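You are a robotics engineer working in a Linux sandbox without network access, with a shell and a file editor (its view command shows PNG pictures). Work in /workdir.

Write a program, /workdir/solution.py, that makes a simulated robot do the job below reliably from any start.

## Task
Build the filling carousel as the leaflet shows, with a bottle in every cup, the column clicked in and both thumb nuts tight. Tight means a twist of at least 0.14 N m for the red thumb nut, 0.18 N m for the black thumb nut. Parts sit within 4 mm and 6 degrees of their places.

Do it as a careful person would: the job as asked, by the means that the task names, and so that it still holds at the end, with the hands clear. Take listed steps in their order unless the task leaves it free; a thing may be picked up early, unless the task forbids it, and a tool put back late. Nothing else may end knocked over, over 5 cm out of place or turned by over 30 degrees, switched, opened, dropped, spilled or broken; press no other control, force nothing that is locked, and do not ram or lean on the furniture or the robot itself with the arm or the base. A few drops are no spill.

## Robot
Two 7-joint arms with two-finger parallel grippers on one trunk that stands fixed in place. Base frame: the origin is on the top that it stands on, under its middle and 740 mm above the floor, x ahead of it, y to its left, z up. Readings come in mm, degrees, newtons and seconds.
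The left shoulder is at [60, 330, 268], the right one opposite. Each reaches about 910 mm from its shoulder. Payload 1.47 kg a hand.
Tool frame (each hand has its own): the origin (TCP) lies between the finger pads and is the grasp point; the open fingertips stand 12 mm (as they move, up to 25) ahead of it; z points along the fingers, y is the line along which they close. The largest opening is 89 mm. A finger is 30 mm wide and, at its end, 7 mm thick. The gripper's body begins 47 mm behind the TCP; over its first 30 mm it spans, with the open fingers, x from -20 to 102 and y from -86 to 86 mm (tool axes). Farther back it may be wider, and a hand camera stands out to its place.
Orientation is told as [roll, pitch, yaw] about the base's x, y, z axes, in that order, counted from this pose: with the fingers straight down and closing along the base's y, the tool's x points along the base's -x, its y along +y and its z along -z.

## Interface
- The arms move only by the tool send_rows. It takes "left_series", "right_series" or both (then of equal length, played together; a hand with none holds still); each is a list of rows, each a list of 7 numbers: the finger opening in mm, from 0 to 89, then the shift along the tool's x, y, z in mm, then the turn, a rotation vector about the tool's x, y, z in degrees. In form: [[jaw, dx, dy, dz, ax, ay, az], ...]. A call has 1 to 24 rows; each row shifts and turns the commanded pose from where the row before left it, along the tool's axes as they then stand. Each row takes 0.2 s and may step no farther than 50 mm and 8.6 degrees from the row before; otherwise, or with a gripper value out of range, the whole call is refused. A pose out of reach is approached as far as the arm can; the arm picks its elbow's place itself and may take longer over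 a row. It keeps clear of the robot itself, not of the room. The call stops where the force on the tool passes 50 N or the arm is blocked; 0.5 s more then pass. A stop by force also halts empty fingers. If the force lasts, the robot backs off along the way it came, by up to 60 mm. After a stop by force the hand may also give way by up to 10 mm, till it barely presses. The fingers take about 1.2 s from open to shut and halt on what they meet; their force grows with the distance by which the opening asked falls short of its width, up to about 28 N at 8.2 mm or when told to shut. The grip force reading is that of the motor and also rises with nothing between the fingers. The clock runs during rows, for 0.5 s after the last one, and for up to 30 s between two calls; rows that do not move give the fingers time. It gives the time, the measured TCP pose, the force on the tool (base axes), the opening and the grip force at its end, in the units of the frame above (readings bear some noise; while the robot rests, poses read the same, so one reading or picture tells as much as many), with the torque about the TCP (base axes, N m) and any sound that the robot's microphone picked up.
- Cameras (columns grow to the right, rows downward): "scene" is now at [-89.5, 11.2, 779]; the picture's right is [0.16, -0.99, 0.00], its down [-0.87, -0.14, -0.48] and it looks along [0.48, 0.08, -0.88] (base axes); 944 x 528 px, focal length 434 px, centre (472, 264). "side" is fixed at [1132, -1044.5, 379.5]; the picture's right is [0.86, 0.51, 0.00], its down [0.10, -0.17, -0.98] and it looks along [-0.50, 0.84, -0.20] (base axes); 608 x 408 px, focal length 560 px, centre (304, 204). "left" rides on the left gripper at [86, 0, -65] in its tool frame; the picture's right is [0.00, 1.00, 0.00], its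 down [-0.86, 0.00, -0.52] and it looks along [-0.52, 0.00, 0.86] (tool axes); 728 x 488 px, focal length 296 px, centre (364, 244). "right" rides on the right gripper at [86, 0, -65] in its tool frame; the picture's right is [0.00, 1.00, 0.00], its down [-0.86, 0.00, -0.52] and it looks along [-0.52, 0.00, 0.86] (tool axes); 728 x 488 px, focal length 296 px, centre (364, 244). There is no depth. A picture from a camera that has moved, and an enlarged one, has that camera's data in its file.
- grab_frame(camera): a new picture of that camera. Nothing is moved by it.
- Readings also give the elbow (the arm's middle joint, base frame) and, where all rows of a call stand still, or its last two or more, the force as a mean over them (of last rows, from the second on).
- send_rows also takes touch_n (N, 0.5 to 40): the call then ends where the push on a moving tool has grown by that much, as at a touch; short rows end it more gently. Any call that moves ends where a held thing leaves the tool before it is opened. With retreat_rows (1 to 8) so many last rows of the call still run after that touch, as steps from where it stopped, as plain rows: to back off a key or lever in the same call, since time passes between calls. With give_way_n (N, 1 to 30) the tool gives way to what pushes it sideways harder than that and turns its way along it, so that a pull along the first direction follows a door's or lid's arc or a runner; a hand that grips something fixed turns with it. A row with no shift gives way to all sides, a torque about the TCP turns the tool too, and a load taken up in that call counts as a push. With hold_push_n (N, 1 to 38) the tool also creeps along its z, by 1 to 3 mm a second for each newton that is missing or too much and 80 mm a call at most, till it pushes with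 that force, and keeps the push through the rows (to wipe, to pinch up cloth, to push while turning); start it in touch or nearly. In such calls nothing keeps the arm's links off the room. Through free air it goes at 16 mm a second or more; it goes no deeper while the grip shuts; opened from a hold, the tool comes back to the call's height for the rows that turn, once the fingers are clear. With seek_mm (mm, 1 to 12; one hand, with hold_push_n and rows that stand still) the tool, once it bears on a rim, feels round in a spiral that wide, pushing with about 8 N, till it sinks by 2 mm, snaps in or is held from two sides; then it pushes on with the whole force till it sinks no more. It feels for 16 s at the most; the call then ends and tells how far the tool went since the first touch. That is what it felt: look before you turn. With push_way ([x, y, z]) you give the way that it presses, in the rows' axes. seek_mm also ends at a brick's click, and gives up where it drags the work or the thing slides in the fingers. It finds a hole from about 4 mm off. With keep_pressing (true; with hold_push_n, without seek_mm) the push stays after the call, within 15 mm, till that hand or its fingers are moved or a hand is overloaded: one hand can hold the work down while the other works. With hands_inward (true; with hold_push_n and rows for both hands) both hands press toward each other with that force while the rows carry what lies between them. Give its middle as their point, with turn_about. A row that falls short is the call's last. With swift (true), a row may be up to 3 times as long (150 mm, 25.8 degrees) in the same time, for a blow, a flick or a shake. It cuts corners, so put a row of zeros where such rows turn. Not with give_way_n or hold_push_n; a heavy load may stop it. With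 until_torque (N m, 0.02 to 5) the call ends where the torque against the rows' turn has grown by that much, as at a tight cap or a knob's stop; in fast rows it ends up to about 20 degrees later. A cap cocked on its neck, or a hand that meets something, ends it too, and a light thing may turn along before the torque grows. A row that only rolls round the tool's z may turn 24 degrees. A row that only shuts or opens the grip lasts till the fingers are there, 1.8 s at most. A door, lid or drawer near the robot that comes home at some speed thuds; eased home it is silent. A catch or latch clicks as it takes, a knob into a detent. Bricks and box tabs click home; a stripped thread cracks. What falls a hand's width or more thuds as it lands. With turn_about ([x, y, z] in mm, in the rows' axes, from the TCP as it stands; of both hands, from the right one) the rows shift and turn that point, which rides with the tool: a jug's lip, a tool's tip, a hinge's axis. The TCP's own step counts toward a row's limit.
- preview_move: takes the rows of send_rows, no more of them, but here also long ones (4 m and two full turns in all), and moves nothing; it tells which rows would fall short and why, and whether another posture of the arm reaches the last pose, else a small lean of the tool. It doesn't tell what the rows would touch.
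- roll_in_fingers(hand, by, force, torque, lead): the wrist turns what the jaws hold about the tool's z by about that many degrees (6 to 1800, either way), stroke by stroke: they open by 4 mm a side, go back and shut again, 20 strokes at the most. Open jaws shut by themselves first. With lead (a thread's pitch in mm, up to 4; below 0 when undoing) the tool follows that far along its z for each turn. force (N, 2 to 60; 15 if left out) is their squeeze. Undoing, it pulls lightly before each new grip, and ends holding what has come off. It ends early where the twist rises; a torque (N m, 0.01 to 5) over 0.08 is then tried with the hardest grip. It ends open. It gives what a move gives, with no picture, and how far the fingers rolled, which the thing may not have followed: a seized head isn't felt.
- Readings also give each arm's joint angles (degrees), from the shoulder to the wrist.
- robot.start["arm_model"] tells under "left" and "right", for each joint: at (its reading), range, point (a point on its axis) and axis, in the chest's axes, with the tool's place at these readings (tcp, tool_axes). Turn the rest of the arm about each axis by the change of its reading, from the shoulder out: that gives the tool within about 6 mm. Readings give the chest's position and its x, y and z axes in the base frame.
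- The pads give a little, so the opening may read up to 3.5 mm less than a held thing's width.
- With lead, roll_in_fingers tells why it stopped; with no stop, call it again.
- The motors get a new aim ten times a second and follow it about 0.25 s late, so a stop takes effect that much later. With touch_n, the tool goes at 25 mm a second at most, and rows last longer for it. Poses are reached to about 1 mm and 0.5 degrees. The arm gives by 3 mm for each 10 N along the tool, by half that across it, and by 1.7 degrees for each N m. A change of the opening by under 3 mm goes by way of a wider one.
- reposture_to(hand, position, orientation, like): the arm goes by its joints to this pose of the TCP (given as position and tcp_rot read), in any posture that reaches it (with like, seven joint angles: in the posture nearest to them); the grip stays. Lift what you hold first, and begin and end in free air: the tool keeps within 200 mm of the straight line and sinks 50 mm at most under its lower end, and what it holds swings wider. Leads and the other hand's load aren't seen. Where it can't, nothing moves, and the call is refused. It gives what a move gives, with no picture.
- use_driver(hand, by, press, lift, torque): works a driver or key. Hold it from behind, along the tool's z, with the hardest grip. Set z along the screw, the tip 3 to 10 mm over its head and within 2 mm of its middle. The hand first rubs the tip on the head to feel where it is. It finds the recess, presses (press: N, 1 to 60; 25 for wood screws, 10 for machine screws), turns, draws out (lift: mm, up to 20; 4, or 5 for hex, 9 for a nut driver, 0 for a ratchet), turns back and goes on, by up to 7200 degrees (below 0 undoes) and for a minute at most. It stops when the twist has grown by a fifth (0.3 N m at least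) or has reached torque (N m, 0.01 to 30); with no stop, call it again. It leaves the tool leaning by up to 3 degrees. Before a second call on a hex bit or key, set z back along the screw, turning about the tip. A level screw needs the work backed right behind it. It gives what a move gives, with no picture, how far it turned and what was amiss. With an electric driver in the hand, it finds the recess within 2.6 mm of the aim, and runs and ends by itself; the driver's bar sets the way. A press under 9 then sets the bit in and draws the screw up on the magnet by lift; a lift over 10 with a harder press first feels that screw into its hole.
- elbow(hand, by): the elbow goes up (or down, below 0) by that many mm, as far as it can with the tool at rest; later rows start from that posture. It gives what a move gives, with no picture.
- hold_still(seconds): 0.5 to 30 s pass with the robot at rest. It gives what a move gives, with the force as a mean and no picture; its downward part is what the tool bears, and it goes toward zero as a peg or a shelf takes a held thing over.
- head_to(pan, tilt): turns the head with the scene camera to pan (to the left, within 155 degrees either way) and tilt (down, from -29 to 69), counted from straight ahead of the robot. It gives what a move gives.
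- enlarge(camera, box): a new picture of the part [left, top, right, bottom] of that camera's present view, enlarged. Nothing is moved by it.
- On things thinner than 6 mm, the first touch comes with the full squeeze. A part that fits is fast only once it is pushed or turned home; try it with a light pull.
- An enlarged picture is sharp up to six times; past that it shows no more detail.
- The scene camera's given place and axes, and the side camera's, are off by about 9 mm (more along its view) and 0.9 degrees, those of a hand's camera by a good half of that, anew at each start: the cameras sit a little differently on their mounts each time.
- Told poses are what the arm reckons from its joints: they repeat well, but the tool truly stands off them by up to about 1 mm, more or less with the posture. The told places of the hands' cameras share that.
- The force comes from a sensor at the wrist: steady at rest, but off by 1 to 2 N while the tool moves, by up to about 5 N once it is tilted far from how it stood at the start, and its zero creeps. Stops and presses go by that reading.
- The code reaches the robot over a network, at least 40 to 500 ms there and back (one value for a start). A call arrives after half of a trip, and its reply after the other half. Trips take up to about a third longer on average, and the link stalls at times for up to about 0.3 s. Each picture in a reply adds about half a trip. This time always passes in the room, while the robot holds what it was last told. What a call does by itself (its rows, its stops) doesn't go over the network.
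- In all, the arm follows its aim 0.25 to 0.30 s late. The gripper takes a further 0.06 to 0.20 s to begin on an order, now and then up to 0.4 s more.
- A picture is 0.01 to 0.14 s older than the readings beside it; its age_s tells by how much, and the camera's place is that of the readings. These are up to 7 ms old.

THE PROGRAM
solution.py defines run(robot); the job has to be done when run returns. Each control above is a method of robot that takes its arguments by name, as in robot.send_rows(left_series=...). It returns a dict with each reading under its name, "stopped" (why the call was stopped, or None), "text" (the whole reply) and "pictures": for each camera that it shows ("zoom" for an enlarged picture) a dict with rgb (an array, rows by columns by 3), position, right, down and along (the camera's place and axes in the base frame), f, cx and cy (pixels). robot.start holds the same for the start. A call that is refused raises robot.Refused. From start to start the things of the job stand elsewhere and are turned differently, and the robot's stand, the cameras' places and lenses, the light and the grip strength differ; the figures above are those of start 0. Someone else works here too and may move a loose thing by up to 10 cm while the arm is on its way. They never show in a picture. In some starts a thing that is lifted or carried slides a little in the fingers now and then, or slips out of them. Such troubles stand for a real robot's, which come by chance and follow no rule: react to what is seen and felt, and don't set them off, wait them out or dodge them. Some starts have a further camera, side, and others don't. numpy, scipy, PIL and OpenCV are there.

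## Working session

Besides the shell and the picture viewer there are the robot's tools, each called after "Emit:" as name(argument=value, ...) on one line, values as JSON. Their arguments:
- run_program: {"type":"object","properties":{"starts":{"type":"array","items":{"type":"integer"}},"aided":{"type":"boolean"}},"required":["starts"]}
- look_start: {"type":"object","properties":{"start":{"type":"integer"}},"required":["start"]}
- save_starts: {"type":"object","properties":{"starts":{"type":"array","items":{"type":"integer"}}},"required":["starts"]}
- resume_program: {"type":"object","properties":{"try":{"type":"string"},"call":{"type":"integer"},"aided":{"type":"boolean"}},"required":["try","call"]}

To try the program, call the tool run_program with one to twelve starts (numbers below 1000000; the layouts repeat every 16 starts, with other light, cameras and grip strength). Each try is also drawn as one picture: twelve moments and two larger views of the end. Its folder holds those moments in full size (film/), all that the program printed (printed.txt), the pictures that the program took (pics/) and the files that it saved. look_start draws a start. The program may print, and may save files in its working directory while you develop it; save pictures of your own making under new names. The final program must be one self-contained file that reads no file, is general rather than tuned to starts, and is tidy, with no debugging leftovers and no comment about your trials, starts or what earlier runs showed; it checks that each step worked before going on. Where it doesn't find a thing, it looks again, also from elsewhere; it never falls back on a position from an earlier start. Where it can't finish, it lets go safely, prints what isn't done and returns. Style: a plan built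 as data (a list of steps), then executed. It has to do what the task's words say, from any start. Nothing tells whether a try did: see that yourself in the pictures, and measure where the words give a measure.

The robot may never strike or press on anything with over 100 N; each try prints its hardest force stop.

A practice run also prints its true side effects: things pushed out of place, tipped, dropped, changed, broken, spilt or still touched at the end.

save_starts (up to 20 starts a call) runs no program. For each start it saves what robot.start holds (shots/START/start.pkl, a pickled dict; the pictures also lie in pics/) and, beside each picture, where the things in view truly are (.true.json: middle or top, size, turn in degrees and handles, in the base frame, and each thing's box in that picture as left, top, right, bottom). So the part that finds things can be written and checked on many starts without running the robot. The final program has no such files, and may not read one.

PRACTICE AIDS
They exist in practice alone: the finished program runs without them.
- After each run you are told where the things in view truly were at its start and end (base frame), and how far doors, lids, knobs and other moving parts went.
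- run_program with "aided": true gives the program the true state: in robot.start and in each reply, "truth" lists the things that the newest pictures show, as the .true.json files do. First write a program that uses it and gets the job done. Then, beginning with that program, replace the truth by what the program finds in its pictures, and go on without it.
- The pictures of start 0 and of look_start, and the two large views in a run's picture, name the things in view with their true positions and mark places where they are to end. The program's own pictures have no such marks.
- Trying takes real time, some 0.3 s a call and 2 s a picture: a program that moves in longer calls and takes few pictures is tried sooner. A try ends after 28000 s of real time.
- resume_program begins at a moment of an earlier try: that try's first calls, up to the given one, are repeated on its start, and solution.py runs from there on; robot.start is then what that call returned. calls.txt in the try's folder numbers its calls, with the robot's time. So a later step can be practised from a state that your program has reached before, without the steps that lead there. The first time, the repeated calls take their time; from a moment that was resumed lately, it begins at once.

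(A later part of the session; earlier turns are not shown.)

```bash
cd /workdir; cat src/i_work.py
```

```text
# ---------------------------------------------------------------- taking a part

def close_look(hand, thing, T=None):
    shape = thing.kind.shape
    return hand.look(hand.box_round(apply(thing.pose if T is None else T, shape.middle), shape.radius + 8))


def track(scene, thing, views):
    """Refits a loose part to views that were just taken."""
    kind, hidden = thing.kind, scene.hider(thing)
    T = settle(scene, views, kind, thing.pose, hidden, spread=(4, 4, 2, 3, 3, 4), reaches=(6, 3, 1.5, 0.8))
    score, seen = likeness(views[-1:], kind, T, hidden)
    if score < LIKELY and seen > 0.3:
        raise Lost(f"the {kind.name} is not where it was", thing)
    thing.pose = T


def widest_opening(hand, thing, width, poses):
    """An opening with as much play round the part as its neighbours allow."""
    def room(play):
        rows = placed_all(np.array(chain(poses[0], poses[1:], 4, 8)), hand_balls(round(width + 2 * play)))
        own = thing.kind.shape.distance(apply(inverse(thing.pose), rows[:, :3])) - rows[:, 3]
        return min(hand.scene.room(rows, [thing]).min(), own.min())

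    enough = min(room(PLAY) - 0.3, 2.5)
    return width + 2 * next((play for play in (10, 7, 5) if room(play) >= enough), PLAY)


def pick(hand, thing, grasp):
    def poses():
        return fetch_poses(thing, thing.pose @ grasp.tool)

    name, width, planned = thing.kind.name, grasp.grip.width, thing.pose
    opening = widest_opening(hand, thing, width, poses()[1:3])
    hand.tried.append(poses()[2])
    hand.open(opening)
    hand.travel(poses()[0], poses()[1:], grasp.posture)
    views = [close_look(hand, thing)]
    track(hand.scene, thing, views)
    if thing.kind.shape.stray(planned, thing.pose) > 7:
        raise Trouble(f"the {name} lies otherwise than it seemed")
    hand.check_reach(*poses()[1:])
    hand.go(poses()[1])
    views.append(close_look(hand, thing))
    track(hand.scene, thing, views)
    near, T, up = poses()[1:]
    hand.go(near)
    hand.move(T, touch_n=7)
    if gap(hand.at, T) < 2.5:
        hand.open(0)
    if not -3.6 - grasp.grip.give < hand.width - width < 2.5:
        hand.open(opening)
        hand.move(backed(hand.aim, gap(near, hand.aim) + 20))
        raise Lost(f"the fingers did not get the {name}", thing)
    hand.load, hand.hold, hand.grip = thing, inverse(grasp.tool), grasp.grip
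    hand.go(up, step=20)


# ---------------------------------------------------------------- setting a part

@dataclass(eq=False)
class Step:
    """seat: the part's pose on the thing onto which it goes. rise: how far above the seat it is still free.
    drop: how far above the seat it is let go. twist: the least torque for a nut. part: set once the step is done."""
    action: Callable
    kind: Kind
    onto: Kind
    seat: np.ndarray
    rise: float
    drop: float = 0.0
    twist: float = 0.0
    part: Thing = None

    def suits(self, grip, tools):
        """Which tool poses in the part's frame will do: a nut has to be held along its axis."""
        along = (tools[..., 2, 2] < -0.999) & (np.linalg.norm(tools[..., :2, 3], axis=-1) < 2)
        return (along | (not self.twist)) & (not grip.give)


def blended(old, new, shape, noise, share):
    """A new measurement, drawn toward the old one where the two differ by no more than noise."""
    return new if shape.stray(old, new) > noise else between(old, new, share)


def check_hold(hand):
    """Measures how the part sits in the fingers; gives how far it has slid."""
    thing, kind, hidden = hand.load, hand.load.kind, hand.scene.hider(hand.load)
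    views, pads = [close_look(hand, thing, hand.at @ hand.hold)], hand.at @ shift(z=15)
    spin = 3 if kind.symmetry and not hand.grip.sides else 0.2

    def fitted(leeway, dx=0, dz=0, pitch=0):
        start = nudge(pads, (dx, 0, dz, 0, pitch, 0)) @ inverse(pads) @ thing.pose
        T = fit(views, kind.shape, start, (leeway, 0.2, leeway, 0.3, 1.5 * leeway, spin), hidden, (5, 2.5, 1.2, 0.6), pads)
        return likeness(views, kind, T, hidden)[0], T

    score, T = fitted(0.25)
    still = kind.shape.stray(thing.pose, T) < 1.5
    if score < SURE or not still:
        others = [fitted(2.5, *slide) for slide in itertools.product((-6, 0, 6), (-5, 0, 5, 10), (-10, 0, 10))]
        score, T = max([(score + 0.06 * still, T), *others], key=lambda pair: pair[0])
    if score < 0.8 * LIKELY:
        raise Trouble(f"the {kind.name} does not sit in the fingers as it should")
    slid = kind.shape.stray(thing.pose, T)
    thing.pose, hand.hold = T, inverse(hand.at) @ T
    return slid


def check_base(hand, onto):
    """Measures the base, with all that is built on it, and the part that is to take the next one."""
    scene, base = hand.scene, hand.scene.one(BASE)
    views, hidden = [hand.look()], scene.hider(base)
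    T = fit(views, BASE.shape, base.pose, (3, 3, 0, 0, 0, 1), hidden, (5, 2.5, 1.2))
    score, seen = agreement(views, BASE.shape, T, hidden)
    if score < LIKELY and seen > 0.3:
        raise Lost("the base is not where it was", base)
    if views[0].frame[2, 2] < -0.6 and score > LIKELY:
        hand.base = blended(base.pose, T, BASE.shape, 5, 0.35)
        scene.move_base(hand.base)
    if onto is not base:
        views, shape, hidden = [close_look(hand, onto)], onto.kind.shape, scene.hider(onto)
        T = fit(views, shape, onto.pose, (1, 1, 0, 0, 0, 2), hidden, (3, 1.5, 0.7))
        if agreement(views, shape, T, hidden)[0] > LIKELY:
            onto.pose = blended(onto.pose, T, shape, 3, 0.6)


def seek(hand, push):
    """Feels round for the hole while pressing straight down."""
    down = -Z @ hand.at[:3, :3]
    reply = hand.send([hand.aim] * 6, hold_push_n=push, seek_mm=4, push_way=down.tolist())
    hand.aim = hand.at
    hand.feel_load()
    return reply


def sink(hand, T):
    """Lowers the part by touch to just past the tool pose T; gives how far above T it came to rest."""
    hand.move(raised(hand.aim, T[2, 3] - 3.5 - hand.aim[2, 3]), touch_n=6)
    return hand.at[2, 3] - T[2, 3]


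def insert(hand, step, T):
    """Lowers the part onto its seat, feeling for the way in wherever it bears on a rim."""
    home = min(0.45 * step.rise, 5)
    for _ in range(4):
        before = hand.at[2, 3]
        if sink(hand, T) < home:
            return
        seek(hand, 10)
        if hand.at[2, 3] > before - 1.5:
            break
    raise Trouble(f"the {step.kind.name} does not go down onto its seat")


def lock(hand, step, T):
    """Dips the pin into the nearest notch, draws the turntable by it over the hole, and inserts it."""
    scene, turntable = hand.scene, hand.scene.one(TURNTABLE)
    turntable.pose = fit([hand.look()], TURNTABLE.shape, turntable.pose, (0.5, 0.5, 0, 0, 0, 8), scene.hider(turntable), (10, 5, 2.5, 1))
    stud = scene.one(BASE).pose @ STUD
    askew = wrap(heading(inverse(stud) @ turntable.pose), 60)
    if abs(askew) > 1:
        notch = stud @ turn(Z, askew) @ inverse(stud) @ T
        hand.go(raised(notch, step.rise + 4), step=20)
        insert(hand, step, raised(notch, 15.5))
        hand.go(raised(T, 13), step=3, swing=2)
    insert(hand, step, T)
    turntable.pose = stud @ shift(z=turntable.pose[2, 3])


def click(hand, step, T):
    """Pushes the column home, and tries it with a light pull."""
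    for push in (25, 32, 36):
        sink(hand, T)
        seek(hand, push)
        if hand.at[2, 3] - T[2, 3] < 4:
            home = hand.at
            holds = hand.move(raised(home, 6), touch_n=5)["stopped"]
            hand.go(home)
            if holds:
                return
    raise Trouble("the column does not click in")


def screw(hand, step, T):
    """Runs the nut down its thread and pulls it tight."""
    if sink(hand, T) > step.rise + 1.5:
        seek(hand, 8)
    if hand.at[2, 3] - T[2, 3] > step.rise + 1.5:
        raise Trouble(f"the {step.kind.name} does not find its thread")
    thing, hand.load = hand.load, None
    for _ in range(6):
        stopped = hand.call("roll_in_fingers", by=1800, force=15, torque=1.2 * step.twist, lead=PITCH)["stopped"]
        hand.jaw = hand.width
        if stopped or hand.at[2, 3] < T[2, 3] - 1:
            break
    thing.pose = hand.at @ hand.hold
    if hand.at[2, 3] - T[2, 3] > 3 or not any(tighten(hand, step.twist) for _ in range(3)):
        raise Trouble(f"the {step.kind.name} does not come tight")


def tighten(hand, twist):
    """Turns the nut on with the hardest grip; gives whether the wrist felt well more than the twist."""
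    start, rest, most = hand.aim, hand.moment[2], 0.0
    opening = hand.jaw
    hand.open(0)
    for _ in range(20):
        hand.move(hand.aim @ turn(Z, 2.5))
        most = max(most, hand.moment[2] - rest)
        if most > 1.45 * twist:
            break
    hand.open(opening)
    hand.go(start)
    return most > 1.15 * twist


def let_go(hand, thing):
    hand.load = None
    hand.open(max(hand.jaw, hand.grip.width + 2 * PLAY))
    hand.aim = hand.at
    hand.go(backed(hand.aim, stand_off(thing, hand.at) + 20), step=20)


def seat_poses(scene, step):
    seat = raised(scene.one(step.onto).pose @ step.seat, step.drop)
    return [seat @ T for T in step.kind.turns() if T[2, 2] > 0]


def place(hand, step):
    """Takes the held part to its seat, does the step's action, lets go and looks whether it sits."""
    scene, thing, onto = hand.scene, hand.load, hand.scene.one(step.onto)
    scene.move_base(hand.base)
    end = choose_end(hand, seat_poses(scene, step), step.rise)
    if end is None:
        raise Trouble(f"the {step.kind.name} cannot be set as it is held")
    seat = inverse(onto.pose) @ end
    above, *then = set_poses(end @ inverse(hand.hold), step.rise)
    hand.tried.append(then[0])
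    hand.travel(above, then)
    if check_hold(hand) > 4 or not step.suits(hand.grip, inverse(hand.hold)):
        raise Trouble(f"the {thing.kind.name} has slid in the fingers")
    check_base(hand, onto)
    T = onto.pose @ seat @ inverse(hand.hold)
    hand.check_reach(*set_poses(T, step.rise))
    hand.go(raised(T, step.rise + 25))
    hand.go(raised(T, step.rise + 4), step=20)
    step.action(hand, step, T)
    thing.pose = onto.pose @ step.seat
    let_go(hand, thing)
    if not sits(scene, thing, [close_look(hand, thing)]):
        check_seat(hand, thing)
    thing.built, step.part = True, thing


def sits(scene, thing, views):
    """Whether the views bear out that the part is where it belongs."""
    kind, hidden = thing.kind, scene.hider(thing)
    T = fit(views, kind.shape, thing.pose, (0.5, 0.5, 0.25, 0.7, 0.7, 2), hidden, (4, 2, 1, 0.6))
    return likeness(views, kind, T, hidden)[0] > LIKELY and near_enough(kind, thing.pose, T, 2.5, 3)


def near_enough(kind, A, B, distance, degrees):
    off = difference(A @ shift(*kind.shape.middle), B @ shift(*kind.shape.middle))
    return np.linalg.norm(off[:3]) < distance and np.linalg.norm(off[3:]) < degrees


def check_seat(hand, thing):
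    """Looks at a doubtful part from all sides."""
    kind, hidden = thing.kind, hand.scene.hider(thing)
    views = views_round(hand, thing.middle, kind.shape.radius + 25, max(200, 370 - thing.middle[2]))
    if not views or sits(hand.scene, thing, views):
        return
    poses = [fit(views, kind.shape, raised(thing.pose, up), (3, 3, 4, 6, 6, 6), hidden, (8, 5, 2.5, 1.2, 0.6)) for up in (0, 6, 12, 18)]
    T = max(poses, key=lambda T: likeness(views, kind, T, hidden)[0])
    score, seen = likeness(views, kind, T, hidden)
    if score < 0.8 * LIKELY and seen > 0.8:
        raise Lost(f"the {kind.name} is not on its seat", thing)
    if score > LIKELY and not near_enough(kind, thing.pose, T, 4, 5):
        thing.pose = T
        raise Trouble(f"the {kind.name} sits askew")


def put_down(hand, rests=None):
    """Sets what the hand holds on a free spot, in the first of the rests that the hold allows."""
    thing = hand.load
    ends = (choose_end(hand, rest_ends(hand, thing, rest), 10) for rest in rests or thing.kind.rests())
    end = next((end for end in ends if end is not None), None)
    if end is None:
        raise Trouble(f"there is no spot for the {thing.kind.name}")
    above, *then = set_poses(end @ inverse(hand.hold), 10)
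    hand.travel(above, then)
    with suppress(Trouble):
        check_hold(hand)
    T = end @ inverse(hand.hold)
    hand.go(raised(T, 22))
    hand.move(raised(T, -6), touch_n=3)
    thing.pose = hand.at @ hand.hold
    let_go(hand, thing)
    track(hand.scene, thing, [close_look(hand, thing)])


# ---------------------------------------------------------------- one step

def next_part(scene, hands, kind):
    """The loose part of this kind that has the most room round it; it is searched for where none is known."""
    for _ in range(2):
        if not scene.loose(kind):
            look_everywhere(scene, hands)
    if not scene.loose(kind):
        raise Trouble(f"the {kind.name} was not found")
    return max(scene.loose(kind), key=lambda thing: thing.middle[0])


def in_turn(hands, thing):
    """Each hand, the nearer first, with the other one out of the way."""
    for hand in sorted(hands, key=lambda hand: -hand.sign * thing.middle[1]):
        hand.other.park()
        yield hand


def take(scene, hands, step, thing):
    """Picks the part up in a grasp that can set it; gives the hand, or None where there is no such grasp."""
    for hand in in_turn(hands, thing):
        grasp = choose_grasp(hand, thing, seat_poses(scene, step), step.rise, step.suits)
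        if grasp:
            pick(hand, thing, grasp)
            return hand
    return None


def move_aside(hands, thing):
    """Takes the part to an open spot and sets it there as upright as one grasp allows."""
    for rest in sorted(thing.kind.rests(), key=lambda rest: -rest[2, 2]):
        for hand in in_turn(hands, thing):
            grasp = choose_grasp(hand, thing, rest_ends(hand, thing, rest), 10)
            if grasp:
                pick(hand, thing, grasp)
                return put_down(hand, [rest])
    raise Trouble(f"neither hand can take the {thing.kind.name}")


def back_off(hand):
    """Takes the hand up out of whatever it was doing."""
    if not hand.load and hand.jaw < hand.width + 3:
        hand.open(hand.width + 8)
    hand.aim = hand.at
    if hand.load:
        hand.move(raised(hand.at, max(min(175 - (hand.at @ hand.hold)[2, 3], 120), 0) if near_base(hand) else 0), step=15)
    else:
        hand.move(backed(hand.at, 40), step=20)


def near_base(hand):
    return np.linalg.norm((hand.at[:3, 3] - hand.scene.one(BASE).middle)[:2]) < 130


def recover(scene, hands, trouble):
    """Brings the hands into the open, and finds what was lost."""
    for hand in hands:
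        if not hand.parked():
            back_off(hand)
    if isinstance(trouble, Lost) and trouble.thing.kind is BASE:
        find_base_again(scene, max(hands, key=lambda hand: hand.load is not None))
    elif isinstance(trouble, Lost) and trouble.thing in scene.things:
        scene.things.remove(trouble.thing)
        look_round(scene, hands, trouble.thing.middle)


def carry_out(scene, hands, step):
    """Does one step, trying again in other ways where something goes wrong."""
    troubles, said, with_this_hold = [], [], 0
    for hand in hands:
        hand.tried = []
    for _ in range(16):
        try:
            while troubles:
                recover(scene, hands, troubles.pop())
            hand = next((hand for hand in hands if hand.load), None)
            if hand and with_this_hold >= 3:
                put_down(hand)
                continue
            if not hand:
                thing, with_this_hold = next_part(scene, hands, step.kind), 0
                hand = take(scene, hands, step, thing)
                if not hand:
                    move_aside(hands, thing)
                    continue
            with_this_hold += 1
            return place(hand, step)
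        except Trouble as trouble:
            print(f"{step.kind.name}: {trouble}")
            troubles.append(trouble)
            said.append(str(trouble))
            if said.count(said[-1]) > 5:
                break
    raise Trouble(f"the {step.kind.name} could not be built in")


def inspect(scene, hands, plan):
    """Looks over the whole carousel and reopens the steps whose parts have left their seats."""
    hand, base = max(hands, key=lambda hand: not hand.parked()), scene.one(BASE)
    views = views_round(hand, apply(base.pose, (10, 0, 90)), 135, 350)
    scene.move_base(fit(views, BASE.shape, base.pose, (3, 3, 0, 0, 0, 1), scene.hider(base), (5, 2.5, 1.2)) if views else base.pose)
    for step in plan:
        thing = step.part
        shows = agreement(views, step.kind.shape, thing.pose, scene.hider(thing))[1] > 1
        if shows and not sits(scene, thing, views):
            try:
                check_seat(hand, thing)
            except Trouble as trouble:
                print(f"{step.kind.name}: {trouble}")
                thing.built, step.part = False, None
                recover(scene, hands, trouble)


def leave(hands):
    """Sets down what is still held and takes the hands away."""
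    for hand in sorted(hands, key=Hand.parked):
        with suppress(Trouble):
            if hand.load:
                back_off(hand)
                put_down(hand)
        with suppress(Trouble):
            if hand.load:
                hand.move(raised(hand.at, -hand.at[2, 3]), touch_n=3)
                let_go(hand, hand.load)
        with suppress(Trouble):
            hand.park()
```

```bash
cd /workdir; cat dev/t_log.py dev/build.sh dev/show.sh dev/ed.py dev/lib.py dev/g1.py dev/mock.py; ls; ls runs 2>/dev/null | tail -5
```

```text
# ======== dev logging (not part of the solution)
import pickle as _pk, time as _tm, builtins as _bi, os as _os
_LOG = open('log.txt', 'w', buffering=1); _N = [0, 0.0]
np.set_printoptions(precision=1, suppress=True, linewidth=200)
def print(*a): _bi.print(f'[{_N[0]} {_N[1]:.0f}s]', *a, file=_LOG)
class _Robot:
    def __init__(s, r): s.r = r; s.start = r.start; s.Refused = r.Refused; s.truth = r.start.get('truth')
    def __getattr__(s, name):
        f = getattr(s.r, name)
        def g(**k):
            try: rep = f(**k)
            except s.Refused as e:
                print('REFUSED', name, e); raise
            _N[0] += 1; _N[1] = rep.get('time_s', _N[1])
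            if rep.get('truth'): s.truth = rep['truth']
            h = k.get('hand') or ('left' if 'left_series' in k else 'right')
            opt = ' '.join(f'{a[:5]}={b if not isinstance(b,float) else round(b,2)}' for a, b in k.items() if a in ('touch_n', 'hold_push_n', 'torque', 'until_torque'))
            words = [l for l in rep.get('text', '').split('\n') if l and not any(l.startswith(w) for w in ('left_', 'right_', 'time_s', 'chest', 'head pan', 'truth', 'left joints', 'right joints'))]
            words = ' / '.join(words).replace('the force on the tool changed by as much as was asked', 'TOUCH').replace("; the commanded pose now lies on the row's line, as far along as the tool got", '').replace('; the commanded pose is now the measured one', '').replace('stopped in row', 'row').replace(' tool went since the first touch', '')
            if 'short' in words: print('  SHORT', name, words[:300])
            elif name in ('send_rows', 'roll_in_fingers', 'reposture_to', 'hold_still') and (opt or rep['stopped'] or 'heard' in words):
                print('  ' if 'heard' in words or rep['stopped'] and 'TOUCH' not in words else '    ', name[:4], h[0], opt, '|', words[:300], '| F', np.array(rep[h + '_force']), 'w', rep[h + '_width'], 'at', np.array(rep[h + '_position']))
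            return rep
        return g
def _wrap(name, before=None, after=None):
    f = globals()[name]
    def g(*a, **k):
        st = before(*a, **k) if before else None; t0 = _tm.process_time()
        r = f(*a, **k)
        if after: after(st, r, _tm.process_time() - t0, *a, **k)
        return r
    globals()[name] = g
_S = {}
_look = Hand.look
def _look2(self, box=None):
    v = _look(self, box); v.n = _N[0]; _S['view'] = v; _S['hands'] = (self, self.other) if self.sign > 0 else (self.other, self)
    _os.makedirs('views', exist_ok=True)
    cv2.imwrite(f'views/{_N[0]}.png', v.rgb[..., ::-1], [cv2.IMWRITE_PNG_COMPRESSION, 1])
    _pk.dump(dict(side=self.side, told=v.told, f=v.f, centre=v.centre, blockers=v.blockers, mount=self.camera.mount, white=self.camera.white, at=self.at, width=self.width, q=self.q,
                  things=_things(self.scene), load=self.scene.things.index(self.load) if self.load else None, truth=self.robot.truth), open(f'views/{_N[0]}.pkl', 'wb'))
    return v
Hand.look = _look2
def _things(scene): return [(TRAYS.index(t.kind) if t.kind in TRAYS else t.kind.name, t.pose, t.built) for t in scene.things]
def _err(thing):
    tr = _S['hands'][0].robot.truth
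    if not tr: return ''
    tr = tr['things'] if isinstance(tr, dict) else tr
    key = thing.kind.name.replace('funnel arm', 'l arm').replace('funnel', 'r funnel')
    c = [np.array(t['centre']) - thing.middle for t in tr if key in t['name']]
    return 'err ' + str(min(c, key=np.linalg.norm)) if c else ''
def _d(A, B, kind):
    return np.r_[apply(B, kind.shape.middle) - apply(A, kind.shape.middle), rotation_vector(B[:3, :3] @ A[:3, :3].T)]
_wrap('survey', None, lambda st, r, t, scene, hands: print('survey', f'{t:.0f}cpu', [k.name for k in PARTS if len(scene.all(k)) < k.count], [h.camera.mount for h in hands]))
_wrap('choose_grasp', None, lambda st, g, t, hand, thing, *a, **k: print('==', thing.kind.name, thing.middle.round(), f't{angle(thing.pose[:3,2],Z):.0f}', hand.side, g and f'cost {g.cost:.1f} w{g.grip.width} slant {angle((thing.pose@g.tool)[:3,2],-Z):.0f} tip {apply(g.tool,fingertip(g.grip.width)*Z)}', f'{t:.0f}cpu'))
_wrap('track', lambda scene, thing, views: thing.pose, lambda st, r, t, scene, thing, views: print('     track', _d(st, thing.pose, thing.kind), '%.2f %.2f' % likeness(views[-1:], thing.kind, thing.pose, scene.hider(thing))))
_wrap('check_hold', lambda hand, *a: hand.hold, lambda st, r, t, hand, *a: print('     hold' if r < 1.5 else ' SLID', hand.load.kind.name, _d(st, hand.hold, hand.load.kind), 'w', hand.width, _err(hand.load), 'g', -hand.at[2, :3], '%.2f %.2f' % likeness([_S['view']], hand.load.kind, hand.load.pose, hand.scene.hider(hand.load))))
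_wrap('check_base', lambda hand, onto: (hand.scene.one(BASE).pose, onto.pose), lambda st, r, t, hand, onto: print('     base', _d(st[0], hand.scene.one(BASE).pose, BASE)[[0, 1, 5]], 'onto', _d(st[1], onto.pose, onto.kind)))
_wrap('sink', None, lambda st, r, t, hand, T: print('     sink', round(r, 1)))
_wrap('seek', lambda hand, push: hand.at, lambda st, r, t, hand, push: None)
_wrap('tighten', None, lambda st, r, t, hand, twist: print('   tighten', r, _S.pop('mz', None)))
_mv = Hand.move
def _mv2(self, *a, **k):
    r = _mv(self, *a, **k)
    if self.jaw == 0 and not self.load: _S.setdefault('mz', []).append(float(self.moment[2]))
    return r
Hand.move = _mv2
def _seat(st, r, t, scene, thing, views):
    hid = scene.hider(thing); T = fit(views, thing.kind.shape, thing.pose, (0.5, 0.5, 0.25, 0.7, 0.7, 2), hid, (4, 2, 1, 0.6))
    print('     sits' if r else ' DOUBT', thing.kind.name, _d(thing.pose, T, thing.kind), '%.2f %.2f' % likeness(views, thing.kind, T, hid), _err(thing))
_wrap('sits', None, _seat)
_wrap('find_base_again', lambda scene, hand: scene.one(BASE).pose, lambda st, r, t, scene, hand: print('base again', _d(st, scene.one(BASE).pose, BASE)))
_wrap('take_stock', lambda scene, *a: {t: t.pose for t in scene.things}, lambda st, r, t, scene, *a: print('stock', f'{t:.0f}cpu', 'gone', [x.kind.name for x in st if x not in scene.things], 'new', [(x.kind.name, x.middle.round().tolist(), round(angle(x.pose[:3, 2], Z))) for x in scene.things if x not in st], 'missing', [k.name for k in PARTS if len(scene.all(k)) < k.count]))
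_wrap('put_down', lambda hand, *a: hand.load, lambda st, r, t, *a: print('put down', st.middle.round(), round(angle(st.pose[:3, 2], Z))))
_run = run
def run(robot):
    t0 = _tm.time()
    try: _run(_Robot(robot))
    except Exception:
        import traceback; print(traceback.format_exc()); _bi.print('CRASH', traceback.format_exc()[-300:])
    import resource
    print('END', _N)
    _bi.print('calls', _N[0], 'sim', round(_N[1]), 'cpu', round(_tm.process_time()), 'real', round(_tm.time() - t0), 'MB', resource.getrusage(0).ru_maxrss // 1000)
#!/bin/bash
cd /workdir; cat src/*.py "$@" > solution.py; python3 -m py_compile solution.py && echo built
#!/bin/bash
# terse view of logs: lines without deep indentation
for d in "$@"; do echo "--- $d"; grep -Ev '^\[[0-9]+ [0-9]+s\]     ' runs/$d/log.txt | grep -Ev '== .* cost [0-4]\.[0-9] ' | cut -c1-${W:-230} | uniq -f2; done
def sub(f,a,b,n=1):
    s=open(f).read(); assert s.count(a)>=1,(f,a); assert n==0 or s.count(a)==n,(f,a,s.count(a)); open(f,'w').write(s.replace(a,b))
def cut(f,a,b,new):
    s=open(f).read(); i=s.index(a); j=s.index(b,i) if b else len(s); open(f,'w').write(s[:i]+new+s[j:])
A,B,C,D,E,F,G,H,I,J=('/workdir/src/'+n+'.py' for n in 'a_geometry b_arm c_kit d_vision e_scene f_hand g_find h_grasp i_work j_plan'.split()); L='/workdir/dev/t_log.py'
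import glob,pickle,sys,time,json,os
for f in sorted(glob.glob('/workdir/src/*.py')): exec(compile(open(f).read(),f,'exec'))
np.set_printoptions(precision=2,suppress=True,linewidth=170)
def overlay(v,items,k=1.0,crop=None,flip=None,r=0.7):
    """items: (shape,T[,label]); crop: (centre3d,half mm)"""
    im=v.rgb[...,::-1].copy()
    if crop is not None:
        m=v.project(np.array(crop[0],float)); h=crop[1]*v.scale(np.array(crop[0],float)); size=(crop[2],)*2; k=crop[2]/2/h; A=np.array([[k,0,crop[2]/2-k*m[0]],[0,k,crop[2]/2-k*m[1]]])
    else: A=np.array([[k,0,(k-1)/2],[0,k,(k-1)/2]]); size=tuple((v.size*k).astype(int))
    flip=v.camera.name!='scene' if flip is None else flip
    if flip: A=-A; A[:,2]+=np.array(size)-1
    im=cv2.warpAffine(im,A,size,flags=cv2.INTER_CUBIC)
    for it in items:
        _,u,_,_=seen_edges(v,it[0],it[1]); u=u@A[:,:2].T+A[:,2]
        for q in u: cv2.circle(im,tuple(np.round(q*16).astype(int)),int(16*r),(0,0,255),-1,cv2.LINE_AA,4)
        if len(it)>2 and len(u): cv2.putText(im,it[2],(int(u[:,0].min()),int(u[:,1].min())-2),0,0.4,(0,255,255),1)
    return im
def sheet(ims,cols,out='/workdir/v/a.png'):
    h=max(i.shape[0] for i in ims); w=max(i.shape[1] for i in ims)
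    ims=[np.pad(i,((0,h-i.shape[0]),(0,w-i.shape[1]),(0,0))) for i in ims]
    while len(ims)%cols: ims.append(ims[0]*0)
    cv2.imwrite(out,np.vstack([np.hstack(ims[i:i+cols]) for i in range(0,len(ims),cols)]))
def truth(n):
    T=[]
    for f in sorted(glob.glob(f'/workdir/shots/{n%16}/pics/*.true.json')):
        for t in json.load(open(f))['things']:
            if not any(t['name']==s['name'] and t['centre']==s['centre'] for s in T): T.append(t)
    return T
def load(n,mounts=True):
    d=pickle.load(open(f'/workdir/data/s{n}.pkl','rb')); cams={k:Camera(k) for k in('left','right','scene')}
    if mounts:
        m=pickle.load(open('/workdir/data/mounts.pkl','rb'))[n]
        for k in('left','right'): cams[k].mount=m[k][0]
        d['base']=m['right'][1]
    vs=[]
    for side,tag,p,b in d.pop('pics'):
        v=View(p,cams[side],b); v.tag=tag; v.side=side; vs.append(v)
    spots = grid((280, -250), (620, 250), 5)
    for k in('left','right'): cams[k].white=np.median(np.vstack([lookup(v.smooth, v.project(spots[v.shows(spots)])) for v in vs if v.side==k and v.tag=='base']),axis=0)
    return vs,d
def rect(v,z,c,half,k=6,T=np.eye(4),grid=10):
    xs=np.arange(-half[0]*k,half[0]*k)/k+c[0]; ys=-np.arange(-half[1]*k,half[1]*k)/k+c[1]
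    G=np.stack([*np.meshgrid(xs,ys),np.full((len(ys),len(xs)),z)],-1)
    im=cv2.remap(v.rgb[...,::-1].copy(),v.project(apply(T,G)).astype(np.float32),None,cv2.INTER_CUBIC)
    if grid:
      for g in range(int(np.ceil(xs[0]/grid))*grid,int(xs[-1])+1,grid):
        x=int(round((g-xs[0])*k)); im[::6,x:x+1]=(0,0,255); cv2.putText(im,str(g),(x+1,10),0,0.35,(0,255,255),1)
      for g in range(int(np.ceil(ys[-1]/grid))*grid,int(ys[0])+1,grid):
        y=int(round((ys[0]-g)*k)); im[y:y+1,::6]=(0,0,255); cv2.putText(im,str(g),(0,y-1),0,0.35,(0,255,255),1)
    return im
def pfit(views,make,par,T,free,dof=(1,1,0,0,0,1),ranges=(3,1.5,0.8,0.6)):
    from scipy.spatial import cKDTree
    par=dict(par); dof=np.flatnonzero(dof)
    for rng in ranges:
      for it in range(2):
        S=make(par); Sd={n:make({**par,n:par[n]+0.3}) for n in free}; rows=[];res=[];ws=[]
        for v in views:
            eye=apply(inverse(T),v.eye); P,u,n,_=seen_edges(v,S,T)
            if len(P)<8: continue
            px=float(v.scale(apply(T,S.middle))); off,cl=v.edges_across(u,n,max(1.5,rng*px)); sc=cl*np.exp(-(off/max(1.5,rng*px))**2); k=sc.argmax(1); i=np.arange(len(k)); off=off[i,k]; ok=cl[i,k]>0.3; J=[]
            Pa,Ta=S.edges(eye); Tn=Ta[cKDTree(Pa).query(P)[1]]
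            for d in dof: J.append(((v.project(apply(nudge(T,np.eye(6)[d]*0.01),P))-u)*n).sum(1)/0.01)
            for nm in free:
                P2,T2=Sd[nm].edges(eye); _,i=cKDTree(np.c_[P2,T2*3]).query(np.c_[P,Tn*3]); d=P2[i]-P; d-=T2[i]*(d*T2[i]).sum(1)[:,None]
                d[np.linalg.norm(d,axis=1)>0.55]=0
                J.append(((v.project(apply(T,P+d))-u)*n).sum(1)/0.3)
            rows.append(np.array(J).T[ok]/px); res.append(off[ok]/px)
        J=np.vstack(rows); r=np.concatenate(res); x=np.zeros(J.shape[1])
        for k in range(6):
            w=1/(1+((r-J@x)/(rng*0.35))**2)**2; x=np.linalg.solve(J.T@(J*w[:,None])+0.05*np.eye(len(x)),J.T@(w*r))
        st=np.zeros(6); st[dof]=x[:len(dof)]; T=nudge(T,st)
        for i,nm in enumerate(free): par[nm]+=x[len(dof)+i]
    print({k:round(float(par[k]),1) for k in free},'T',np.round(T[:3,3],1),round(heading(T),2),'med',round(float(np.median(abs(r))),2))
    return par,T
KINDS={k.name:k for k in (*PARTS,BASE,LEAFLET,UNSEEN)}
def view(run,n):
    """logged view n of a run -> view, scene, record"""
    d=pickle.load(open(f'/workdir/runs/{run}/views/{n}.pkl','rb')); cam=Camera(d['side']); cam.mount=d['mount']; cam.white=d['white']; A=d['told']
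    v=View(dict(rgb=cv2.imread(f'/workdir/runs/{run}/views/{n}.png')[...,::-1].copy(),f=d['f'],cx=d['centre'][0]+.5,cy=d['centre'][1]+.5,right=A[:3,0],down=A[:3,1],along=A[:3,2],position=A[:3,3]),cam,d['blockers'])
    sc=Scene(); sc.things=[Thing(TRAYS[k] if isinstance(k,int) else KINDS[k],T,b) for k,T,b in d['things']]
    return v,sc,d
def hands_at(start,sc,d):
    sys.path.insert(0,'/workdir/dev'); from mock import Mock
    r=Mock(globals(),start%16); H=[Hand(r,s,sc) for s in('left','right')]; H[0].other,H[1].other=H[1],H[0]
    for h in H:
        q=d['q'] if h.side==d['side'] else min(h.joints.postures(h.home),key=lambda q:abs(q[2]))
        r.d[h.side+'_width']=d['width']; h.read(r.setq(h.side,q)); h.aim=h.at; h.jaw=h.width
    return H
exec(open('/workdir/dev/topview.py').read().split("if __name__")[0])
sys.path.insert(0,'/workdir/dev'); from mock import Mock
def setup(n):
    sc=scene_of(n); r=Mock(globals(),n); H=[Hand(r,s,sc) for s in('left','right')]; H[0].other,H[1].other=H[1],H[0]
    for h in H:
        q=min(h.joints.postures(h.home),key=lambda q:abs(q[2])); h.read(r.setq(h.side,q)); h.aim=h.at
    sc.one(BASE).built=True
    return sc,r,H
def desc(h,t,g):
    tip=apply(g.tool,fingertip(g.grip.width)*Z)
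    return f"{h.side[0]} c{g.cost:.1f} w{g.grip.width:.0f} l{angle((t.pose@g.tool)[:3,2],-Z):.0f} tip{np.hypot(*tip[:2]):.0f},{tip[2]:.1f}"
if __name__=='__main__':
  for n in map(int,sys.argv[1:]):
    sc,r,H=setup(n); out=[]
    for st in make_plan():
        k=st.kind; t=max(sc.loose(k),key=lambda t:t.middle[0]); t0=time.time(); g=None
        for h in sorted(H,key=lambda h:-h.sign*t.middle[1]):
            g=choose_grasp(h,t,seat_poses(sc,st),st.rise,st.suits)
            if g: break
        if g:
            h.load,h.hold,h.grip=t,inverse(g.tool),g.grip
            if choose_end(h,seat_poses(sc,st),st.rise) is None: out.append(k.name+' NO END')
            h.load=None
            if g.cost>6 and k is not COLUMN: out.append(k.name+' '+desc(h,t,g))
        else:
            o=f"{k.name} aside {t.middle.round()} "
            for rest,h in itertools.product(sorted(k.rests(),key=lambda r:-r[2,2]),sorted(H,key=lambda h:-h.sign*t.middle[1])):
                g=choose_grasp(h,t,rest_ends(h,t,rest),10); spot=list(free_spots(h,t))
                if g: o+=desc(h,t,g)+f' to {spot} t{angle(rest[:3,2],Z):.0f}'; break
            out.append(o+f" {time.time()-t0:.0f}s")
        t.pose=sc.one(st.onto).pose@st.seat; t.built=True
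    print(n,' | '.join(out),flush=True)
# kinematic stand-in for the robot, for dry runs of the motion code
import pickle,numpy as np
class Mock:
    class Refused(Exception): pass
    def __init__(s,G,n):
        s.G=G; s.start=pickle.load(open(f'/workdir/shots/{n}/start.pkl','rb')); s.d=dict(s.start); s.K={h:G['Joints'](s.start,h) for h in('left','right')}; s.calls=0; s.log=[]
    def setq(s,h,q):
        T=s.K[h].forward(q)[0]; s.d[h+'_joint angles']=list(q); s.d[h+'_position']=list(T[:3,3]); s.d[h+'_tcp_rot']=list(s.G['tool_rot'](T)); s.calls+=1; return dict(s.d)
    def send_rows(s,left_series=None,right_series=None,**k):
        h='left' if left_series else 'right'; q=np.array(s.d[h+'_joint angles']); T=s.K[h].forward(q)[0]
        for r in left_series or right_series:
            assert np.linalg.norm(r[1:4])<=50 and (np.linalg.norm(r[4:])<=8.6),r
            T=s.G['nudge'](T,np.array(r[1:])); q=s.K[h].solve(T,q); s.d[h+'_width']=r[0]
        s.log.append(('rows',h,len(left_series or right_series),np.round(q).tolist())); return s.setq(h,q)
    def reposture_to(s,hand,position,orientation,like):
        s.log.append(('rep',hand,np.round(position).tolist(),np.round(like).tolist())); return s.setq(hand,s.K[hand].solve(s.G['tool_pose'](position,orientation),like))
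    def preview_move(s,**k): return dict(text='')
    def grab_frame(s,camera): return dict(s.d)
    def enlarge(s,camera,box): return dict(s.d,pictures=dict(zoom=s.d["pictures"][camera]))
    def head_to(s,**k): return dict(s.d)
__pycache__
data
dev
pics
runs
shots
solution.py
src
start0
v
018_start0
019_start2
019_start7
020_start7
021_start7
```

View /workdir/start0/pics/000_scene.png

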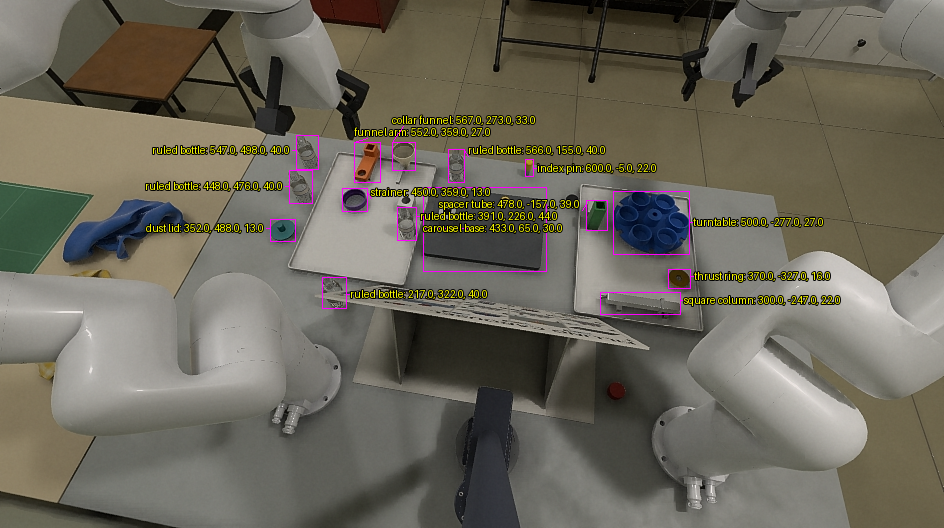

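```bash
cd /workdir; cat dev/t_x.py; cat runs/021_start7/log.txt | cut -c1-260 | tail -40
```

```text
def run(robot):
    np.set_printoptions(precision=2, suppress=True)
    scene = Scene()
    left, right = hands = Hand(robot, "left", scene), Hand(robot, "right", scene)
    left.other, right.other = right, left
    h = left; h.jaw = h.width
    def show(r, tag=''): print(tag, h.at[:3, 3], round(heading(h.at), 1), h.q[6], h.force, h.moment[2], h.width, r.get('heard', ''), r['stopped'] or '', r.get('fingers rolled', ''))
    show(h.move(raised(h.aim, 2) @ turn(Z, -60)))
    show(h.open(0))
    for k in range(16):
        r = h.send([raised(h.aim, 0.4)]); show(r, k)
        if 'pop' in r['text']: break
    h.aim = h.at
    show(h.move(raised(h.aim, -8), touch_n=8), 'push')
    show(h.send([h.aim] * 6, hold_push_n=12), 'hold'); h.aim = h.at
    show(h.open(42)); h.aim = h.at
    for k in range(3):
        r = h.call("roll_in_fingers", by=1800, force=15, torque=0.216, lead=PITCH); show(r, 'roll'); h.jaw = h.width
        if r['stopped']: break
    show(h.move(h.aim @ turn(Z, -60)))
    show(h.open(0))
    for _ in range(12):
        show(h.move(h.aim @ turn(Z, 2.5)))
        if h.moment[2] > 0.3: break
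    show(h.open(42)); h.aim = h.at
    h.move(raised(h.aim, 60)); h.look()cat: runs/021_start7/log.txt: No such file or directory
```

```bash
cd /workdir; cut -c1-250 runs/021_start7/printed.txt | tail -42; grep -n "roll" runs/019_start7/log.txt runs/019_start2/log.txt | cut -c1-420; grep -n "heard" runs/019_start7/log.txt | cut -c1-260
```

```text
 [389.5 134.  178. ] -169.4 -121.5 [-0.3 -0.4  0.9] 0.01 41.6   
 [389.6 133.9 178. ] -169.3 -121.5 [-0.3 -1.1  0.9] 0.01 27.6   
0 [389.6 133.9 178. ] -169.3 -121.5 [-0.1 -1.1  1. ] 0.01 27.6   
1 [389.6 133.9 178. ] -169.3 -121.5 [-0.2 -1.4  1. ] 0.0 27.6   
2 [389.5 133.9 178. ] -169.3 -121.4 [ 0.2 -1.2 -1.6] -0.01 27.6   
3 [389.6 133.9 178. ] -169.3 -121.5 [ 0.1 -0.7 -2. ] 0.0 27.6   
4 [389.5 133.9 178. ] -169.3 -121.4 [ 1.  -1.2 -5.2] -0.01 27.6   
5 [389.5 133.9 178. ] -169.4 -121.5 [ 0.2 -0.7 -5.5] -0.02 27.6   
6 [389.5 133.8 178. ] -169.4 -121.5 [ 0.1 -0.5 -5.4] 0.0 27.6   
7 [389.5 133.9 178. ] -169.4 -121.5 [ 0.7 -1.2 -8.4] -0.02 27.6   
8 [389.5 133.9 178. ] -169.4 -121.5 [ 0.4 -1.  -8.5] -0.01 27.6   
9 [390.1 133.5 182.7] -169.3 -121.4 [-0.4 -0.1 -0.8] 0.01 27.6 pop  
push [389.8 133.7 178. ] -169.3 -121.6 [-0.6  0.8  1.6] 0.0 27.6 snap stopped in row 1 (left hand): the force on the tool changed by as much as was asked; the commanded pose now lies on the row's line, as far along as the tool got 
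hold [389.9 133.6 178. ] -169.4 -121.8 [-4.3  3.6 10.9] -0.02 27.6   
 [389.8 133.6 177.9] -169.3 -121.7 [-0.4  0.   1. ] 0.01 41.6   
roll [390.  133.9 177. ] 175.4 -137.8 [ 0.  -0.5  1.1] 0.02 41.6  the twist at the wrist rose to the torque asked for 200.0
 [389.8 134.  177.1] -124.6 -82.7 [-0.4 -0.1  1.3] 0.02 41.6   
 [389.7 134.1 177. ] -124.7 -82.8 [-0.8  0.2  1.6] 0.01 28.1   
 [389.7 134.1 177. ] -126.7 -84.7 [-0.9 -0.5  1. ] 0.24 28.1   
 [389.7 134.1 177. ] -129.1 -87.1 [-0.8 -0.3  1. ] 0.25 28.1   
 [389.8 134.2 177. ] -131.8 -89.1 [-0.2  0.3  1.4] 0.26 28.1   
 [389.8 134.3 176.9] -134.2 -91.5 [ 0.  -0.3  1.1] 0.24 28.1   
 [389.9 134.3 176.9] -136.8 -94.1 [-0.6 -0.6  1.1] 0.18 28.1   
 [389.9 134.2 176.9] -139.3 -96.5 [-0.4 -0.4  1.4] 0.14 27.6   
 [389.9 134.2 176.8] -141.9 -98.8 [-0.2 -0.6  1.9] 0.18 27.6   
 [390.  134.3 176.8] -144.2 -101.0 [ 0.1 -0.2  1.5] 0.18 27.6   
 [390.2 134.4 176.8] -146.6 -103.4 [ 0.6 -0.6  1.1] 0.25 27.6   
 [390.3 134.3 176.8] -149.2 -105.8 [ 0.  -0.6  1.5] 0.33 27.6   
 [390.3 134.4 176.8] -149.8 -106.4 [-0.2 -0.2  1.1] 0.01 41.6   
runs/019_start7/log.txt:38:[142 310s]      roll r torqu=0.17 | fingers rolled: 1150.0 / strokes: 7 | F [-0.4 -0.1 -0.1] w 41.6 at [391.7  20.   82. ]
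runs/019_start7/log.txt:39:[143 372s]      roll r torqu=0.17 | fingers rolled: 900.0 / strokes: 6 | F [-0.3 -0.6 -0.1] w 41.6 at [391.9  19.5  79. ]
runs/019_start7/log.txt:40:[144 396s]    roll r torqu=0.17 | fingers rolled: 85.0 / strokes: 3 / stopped: the twist at the wrist rose to the torque asked for | F [-0.6 -0.1  0. ] w 41.6 at [391.9  20.6  78.5]
runs/019_start7/log.txt:152:[438 904s]      roll l torqu=0.22 | fingers rolled: 1040.0 / strokes: 7 | F [-0.4 -0.7  0.6] w 41.6 at [389.7 133.6 179.7]
runs/019_start7/log.txt:153:[439 967s]      roll l torqu=0.22 | fingers rolled: 900.0 / strokes: 6 | F [-0.2 -0.2  0.7] w 41.6 at [389.4 133.8 176. ]
runs/019_start2/log.txt:28:[122 260s]      roll r torqu=0.17 | fingers rolled: 1210.0 / strokes: 7 | F [ 0.   0.3 -0.1] w 41.6 at [420.1  -1.9  79.7]
runs/019_start2/log.txt:29:[123 323s]      roll r torqu=0.17 | fingers rolled: 880.0 / strokes: 6 | F [0.4 0.2 0.1] w 41.6 at [420.   -1.3  76.8]
runs/019_start2/log.txt:30:[124 346s]    roll r torqu=0.17 | fingers rolled: 57.0 / strokes: 3 / stopped: the twist at the wrist rose to the torque asked for | F [ 0.5  0.2 -0.2] w 42.1 at [420.2  -1.5  76.4]
65:[208 486s]    send l  | heard: thud / row 11 (left hand): the held thing left the tool | F [-0.4 -1.1  0.3] w 0.0 at [449.9 236.8 219.3]
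119:[353 698s]    send r touch=6 | heard: snap / row 1 (right hand): TOUCH | F [-1.1 -0.3 -0.4] w 16.1 at [392.2 117.9 144. ]
154:[455 985s]    send l  | heard: pop | F [-0.1 -0.8  0.2] w 28.1 at [388.5 132.7 177.1]
177:[547 1104s]    send l  | heard: thud | F [-0.2 -0.3  0.7] w 34.0 at [389.6 132.8 264.8]
```

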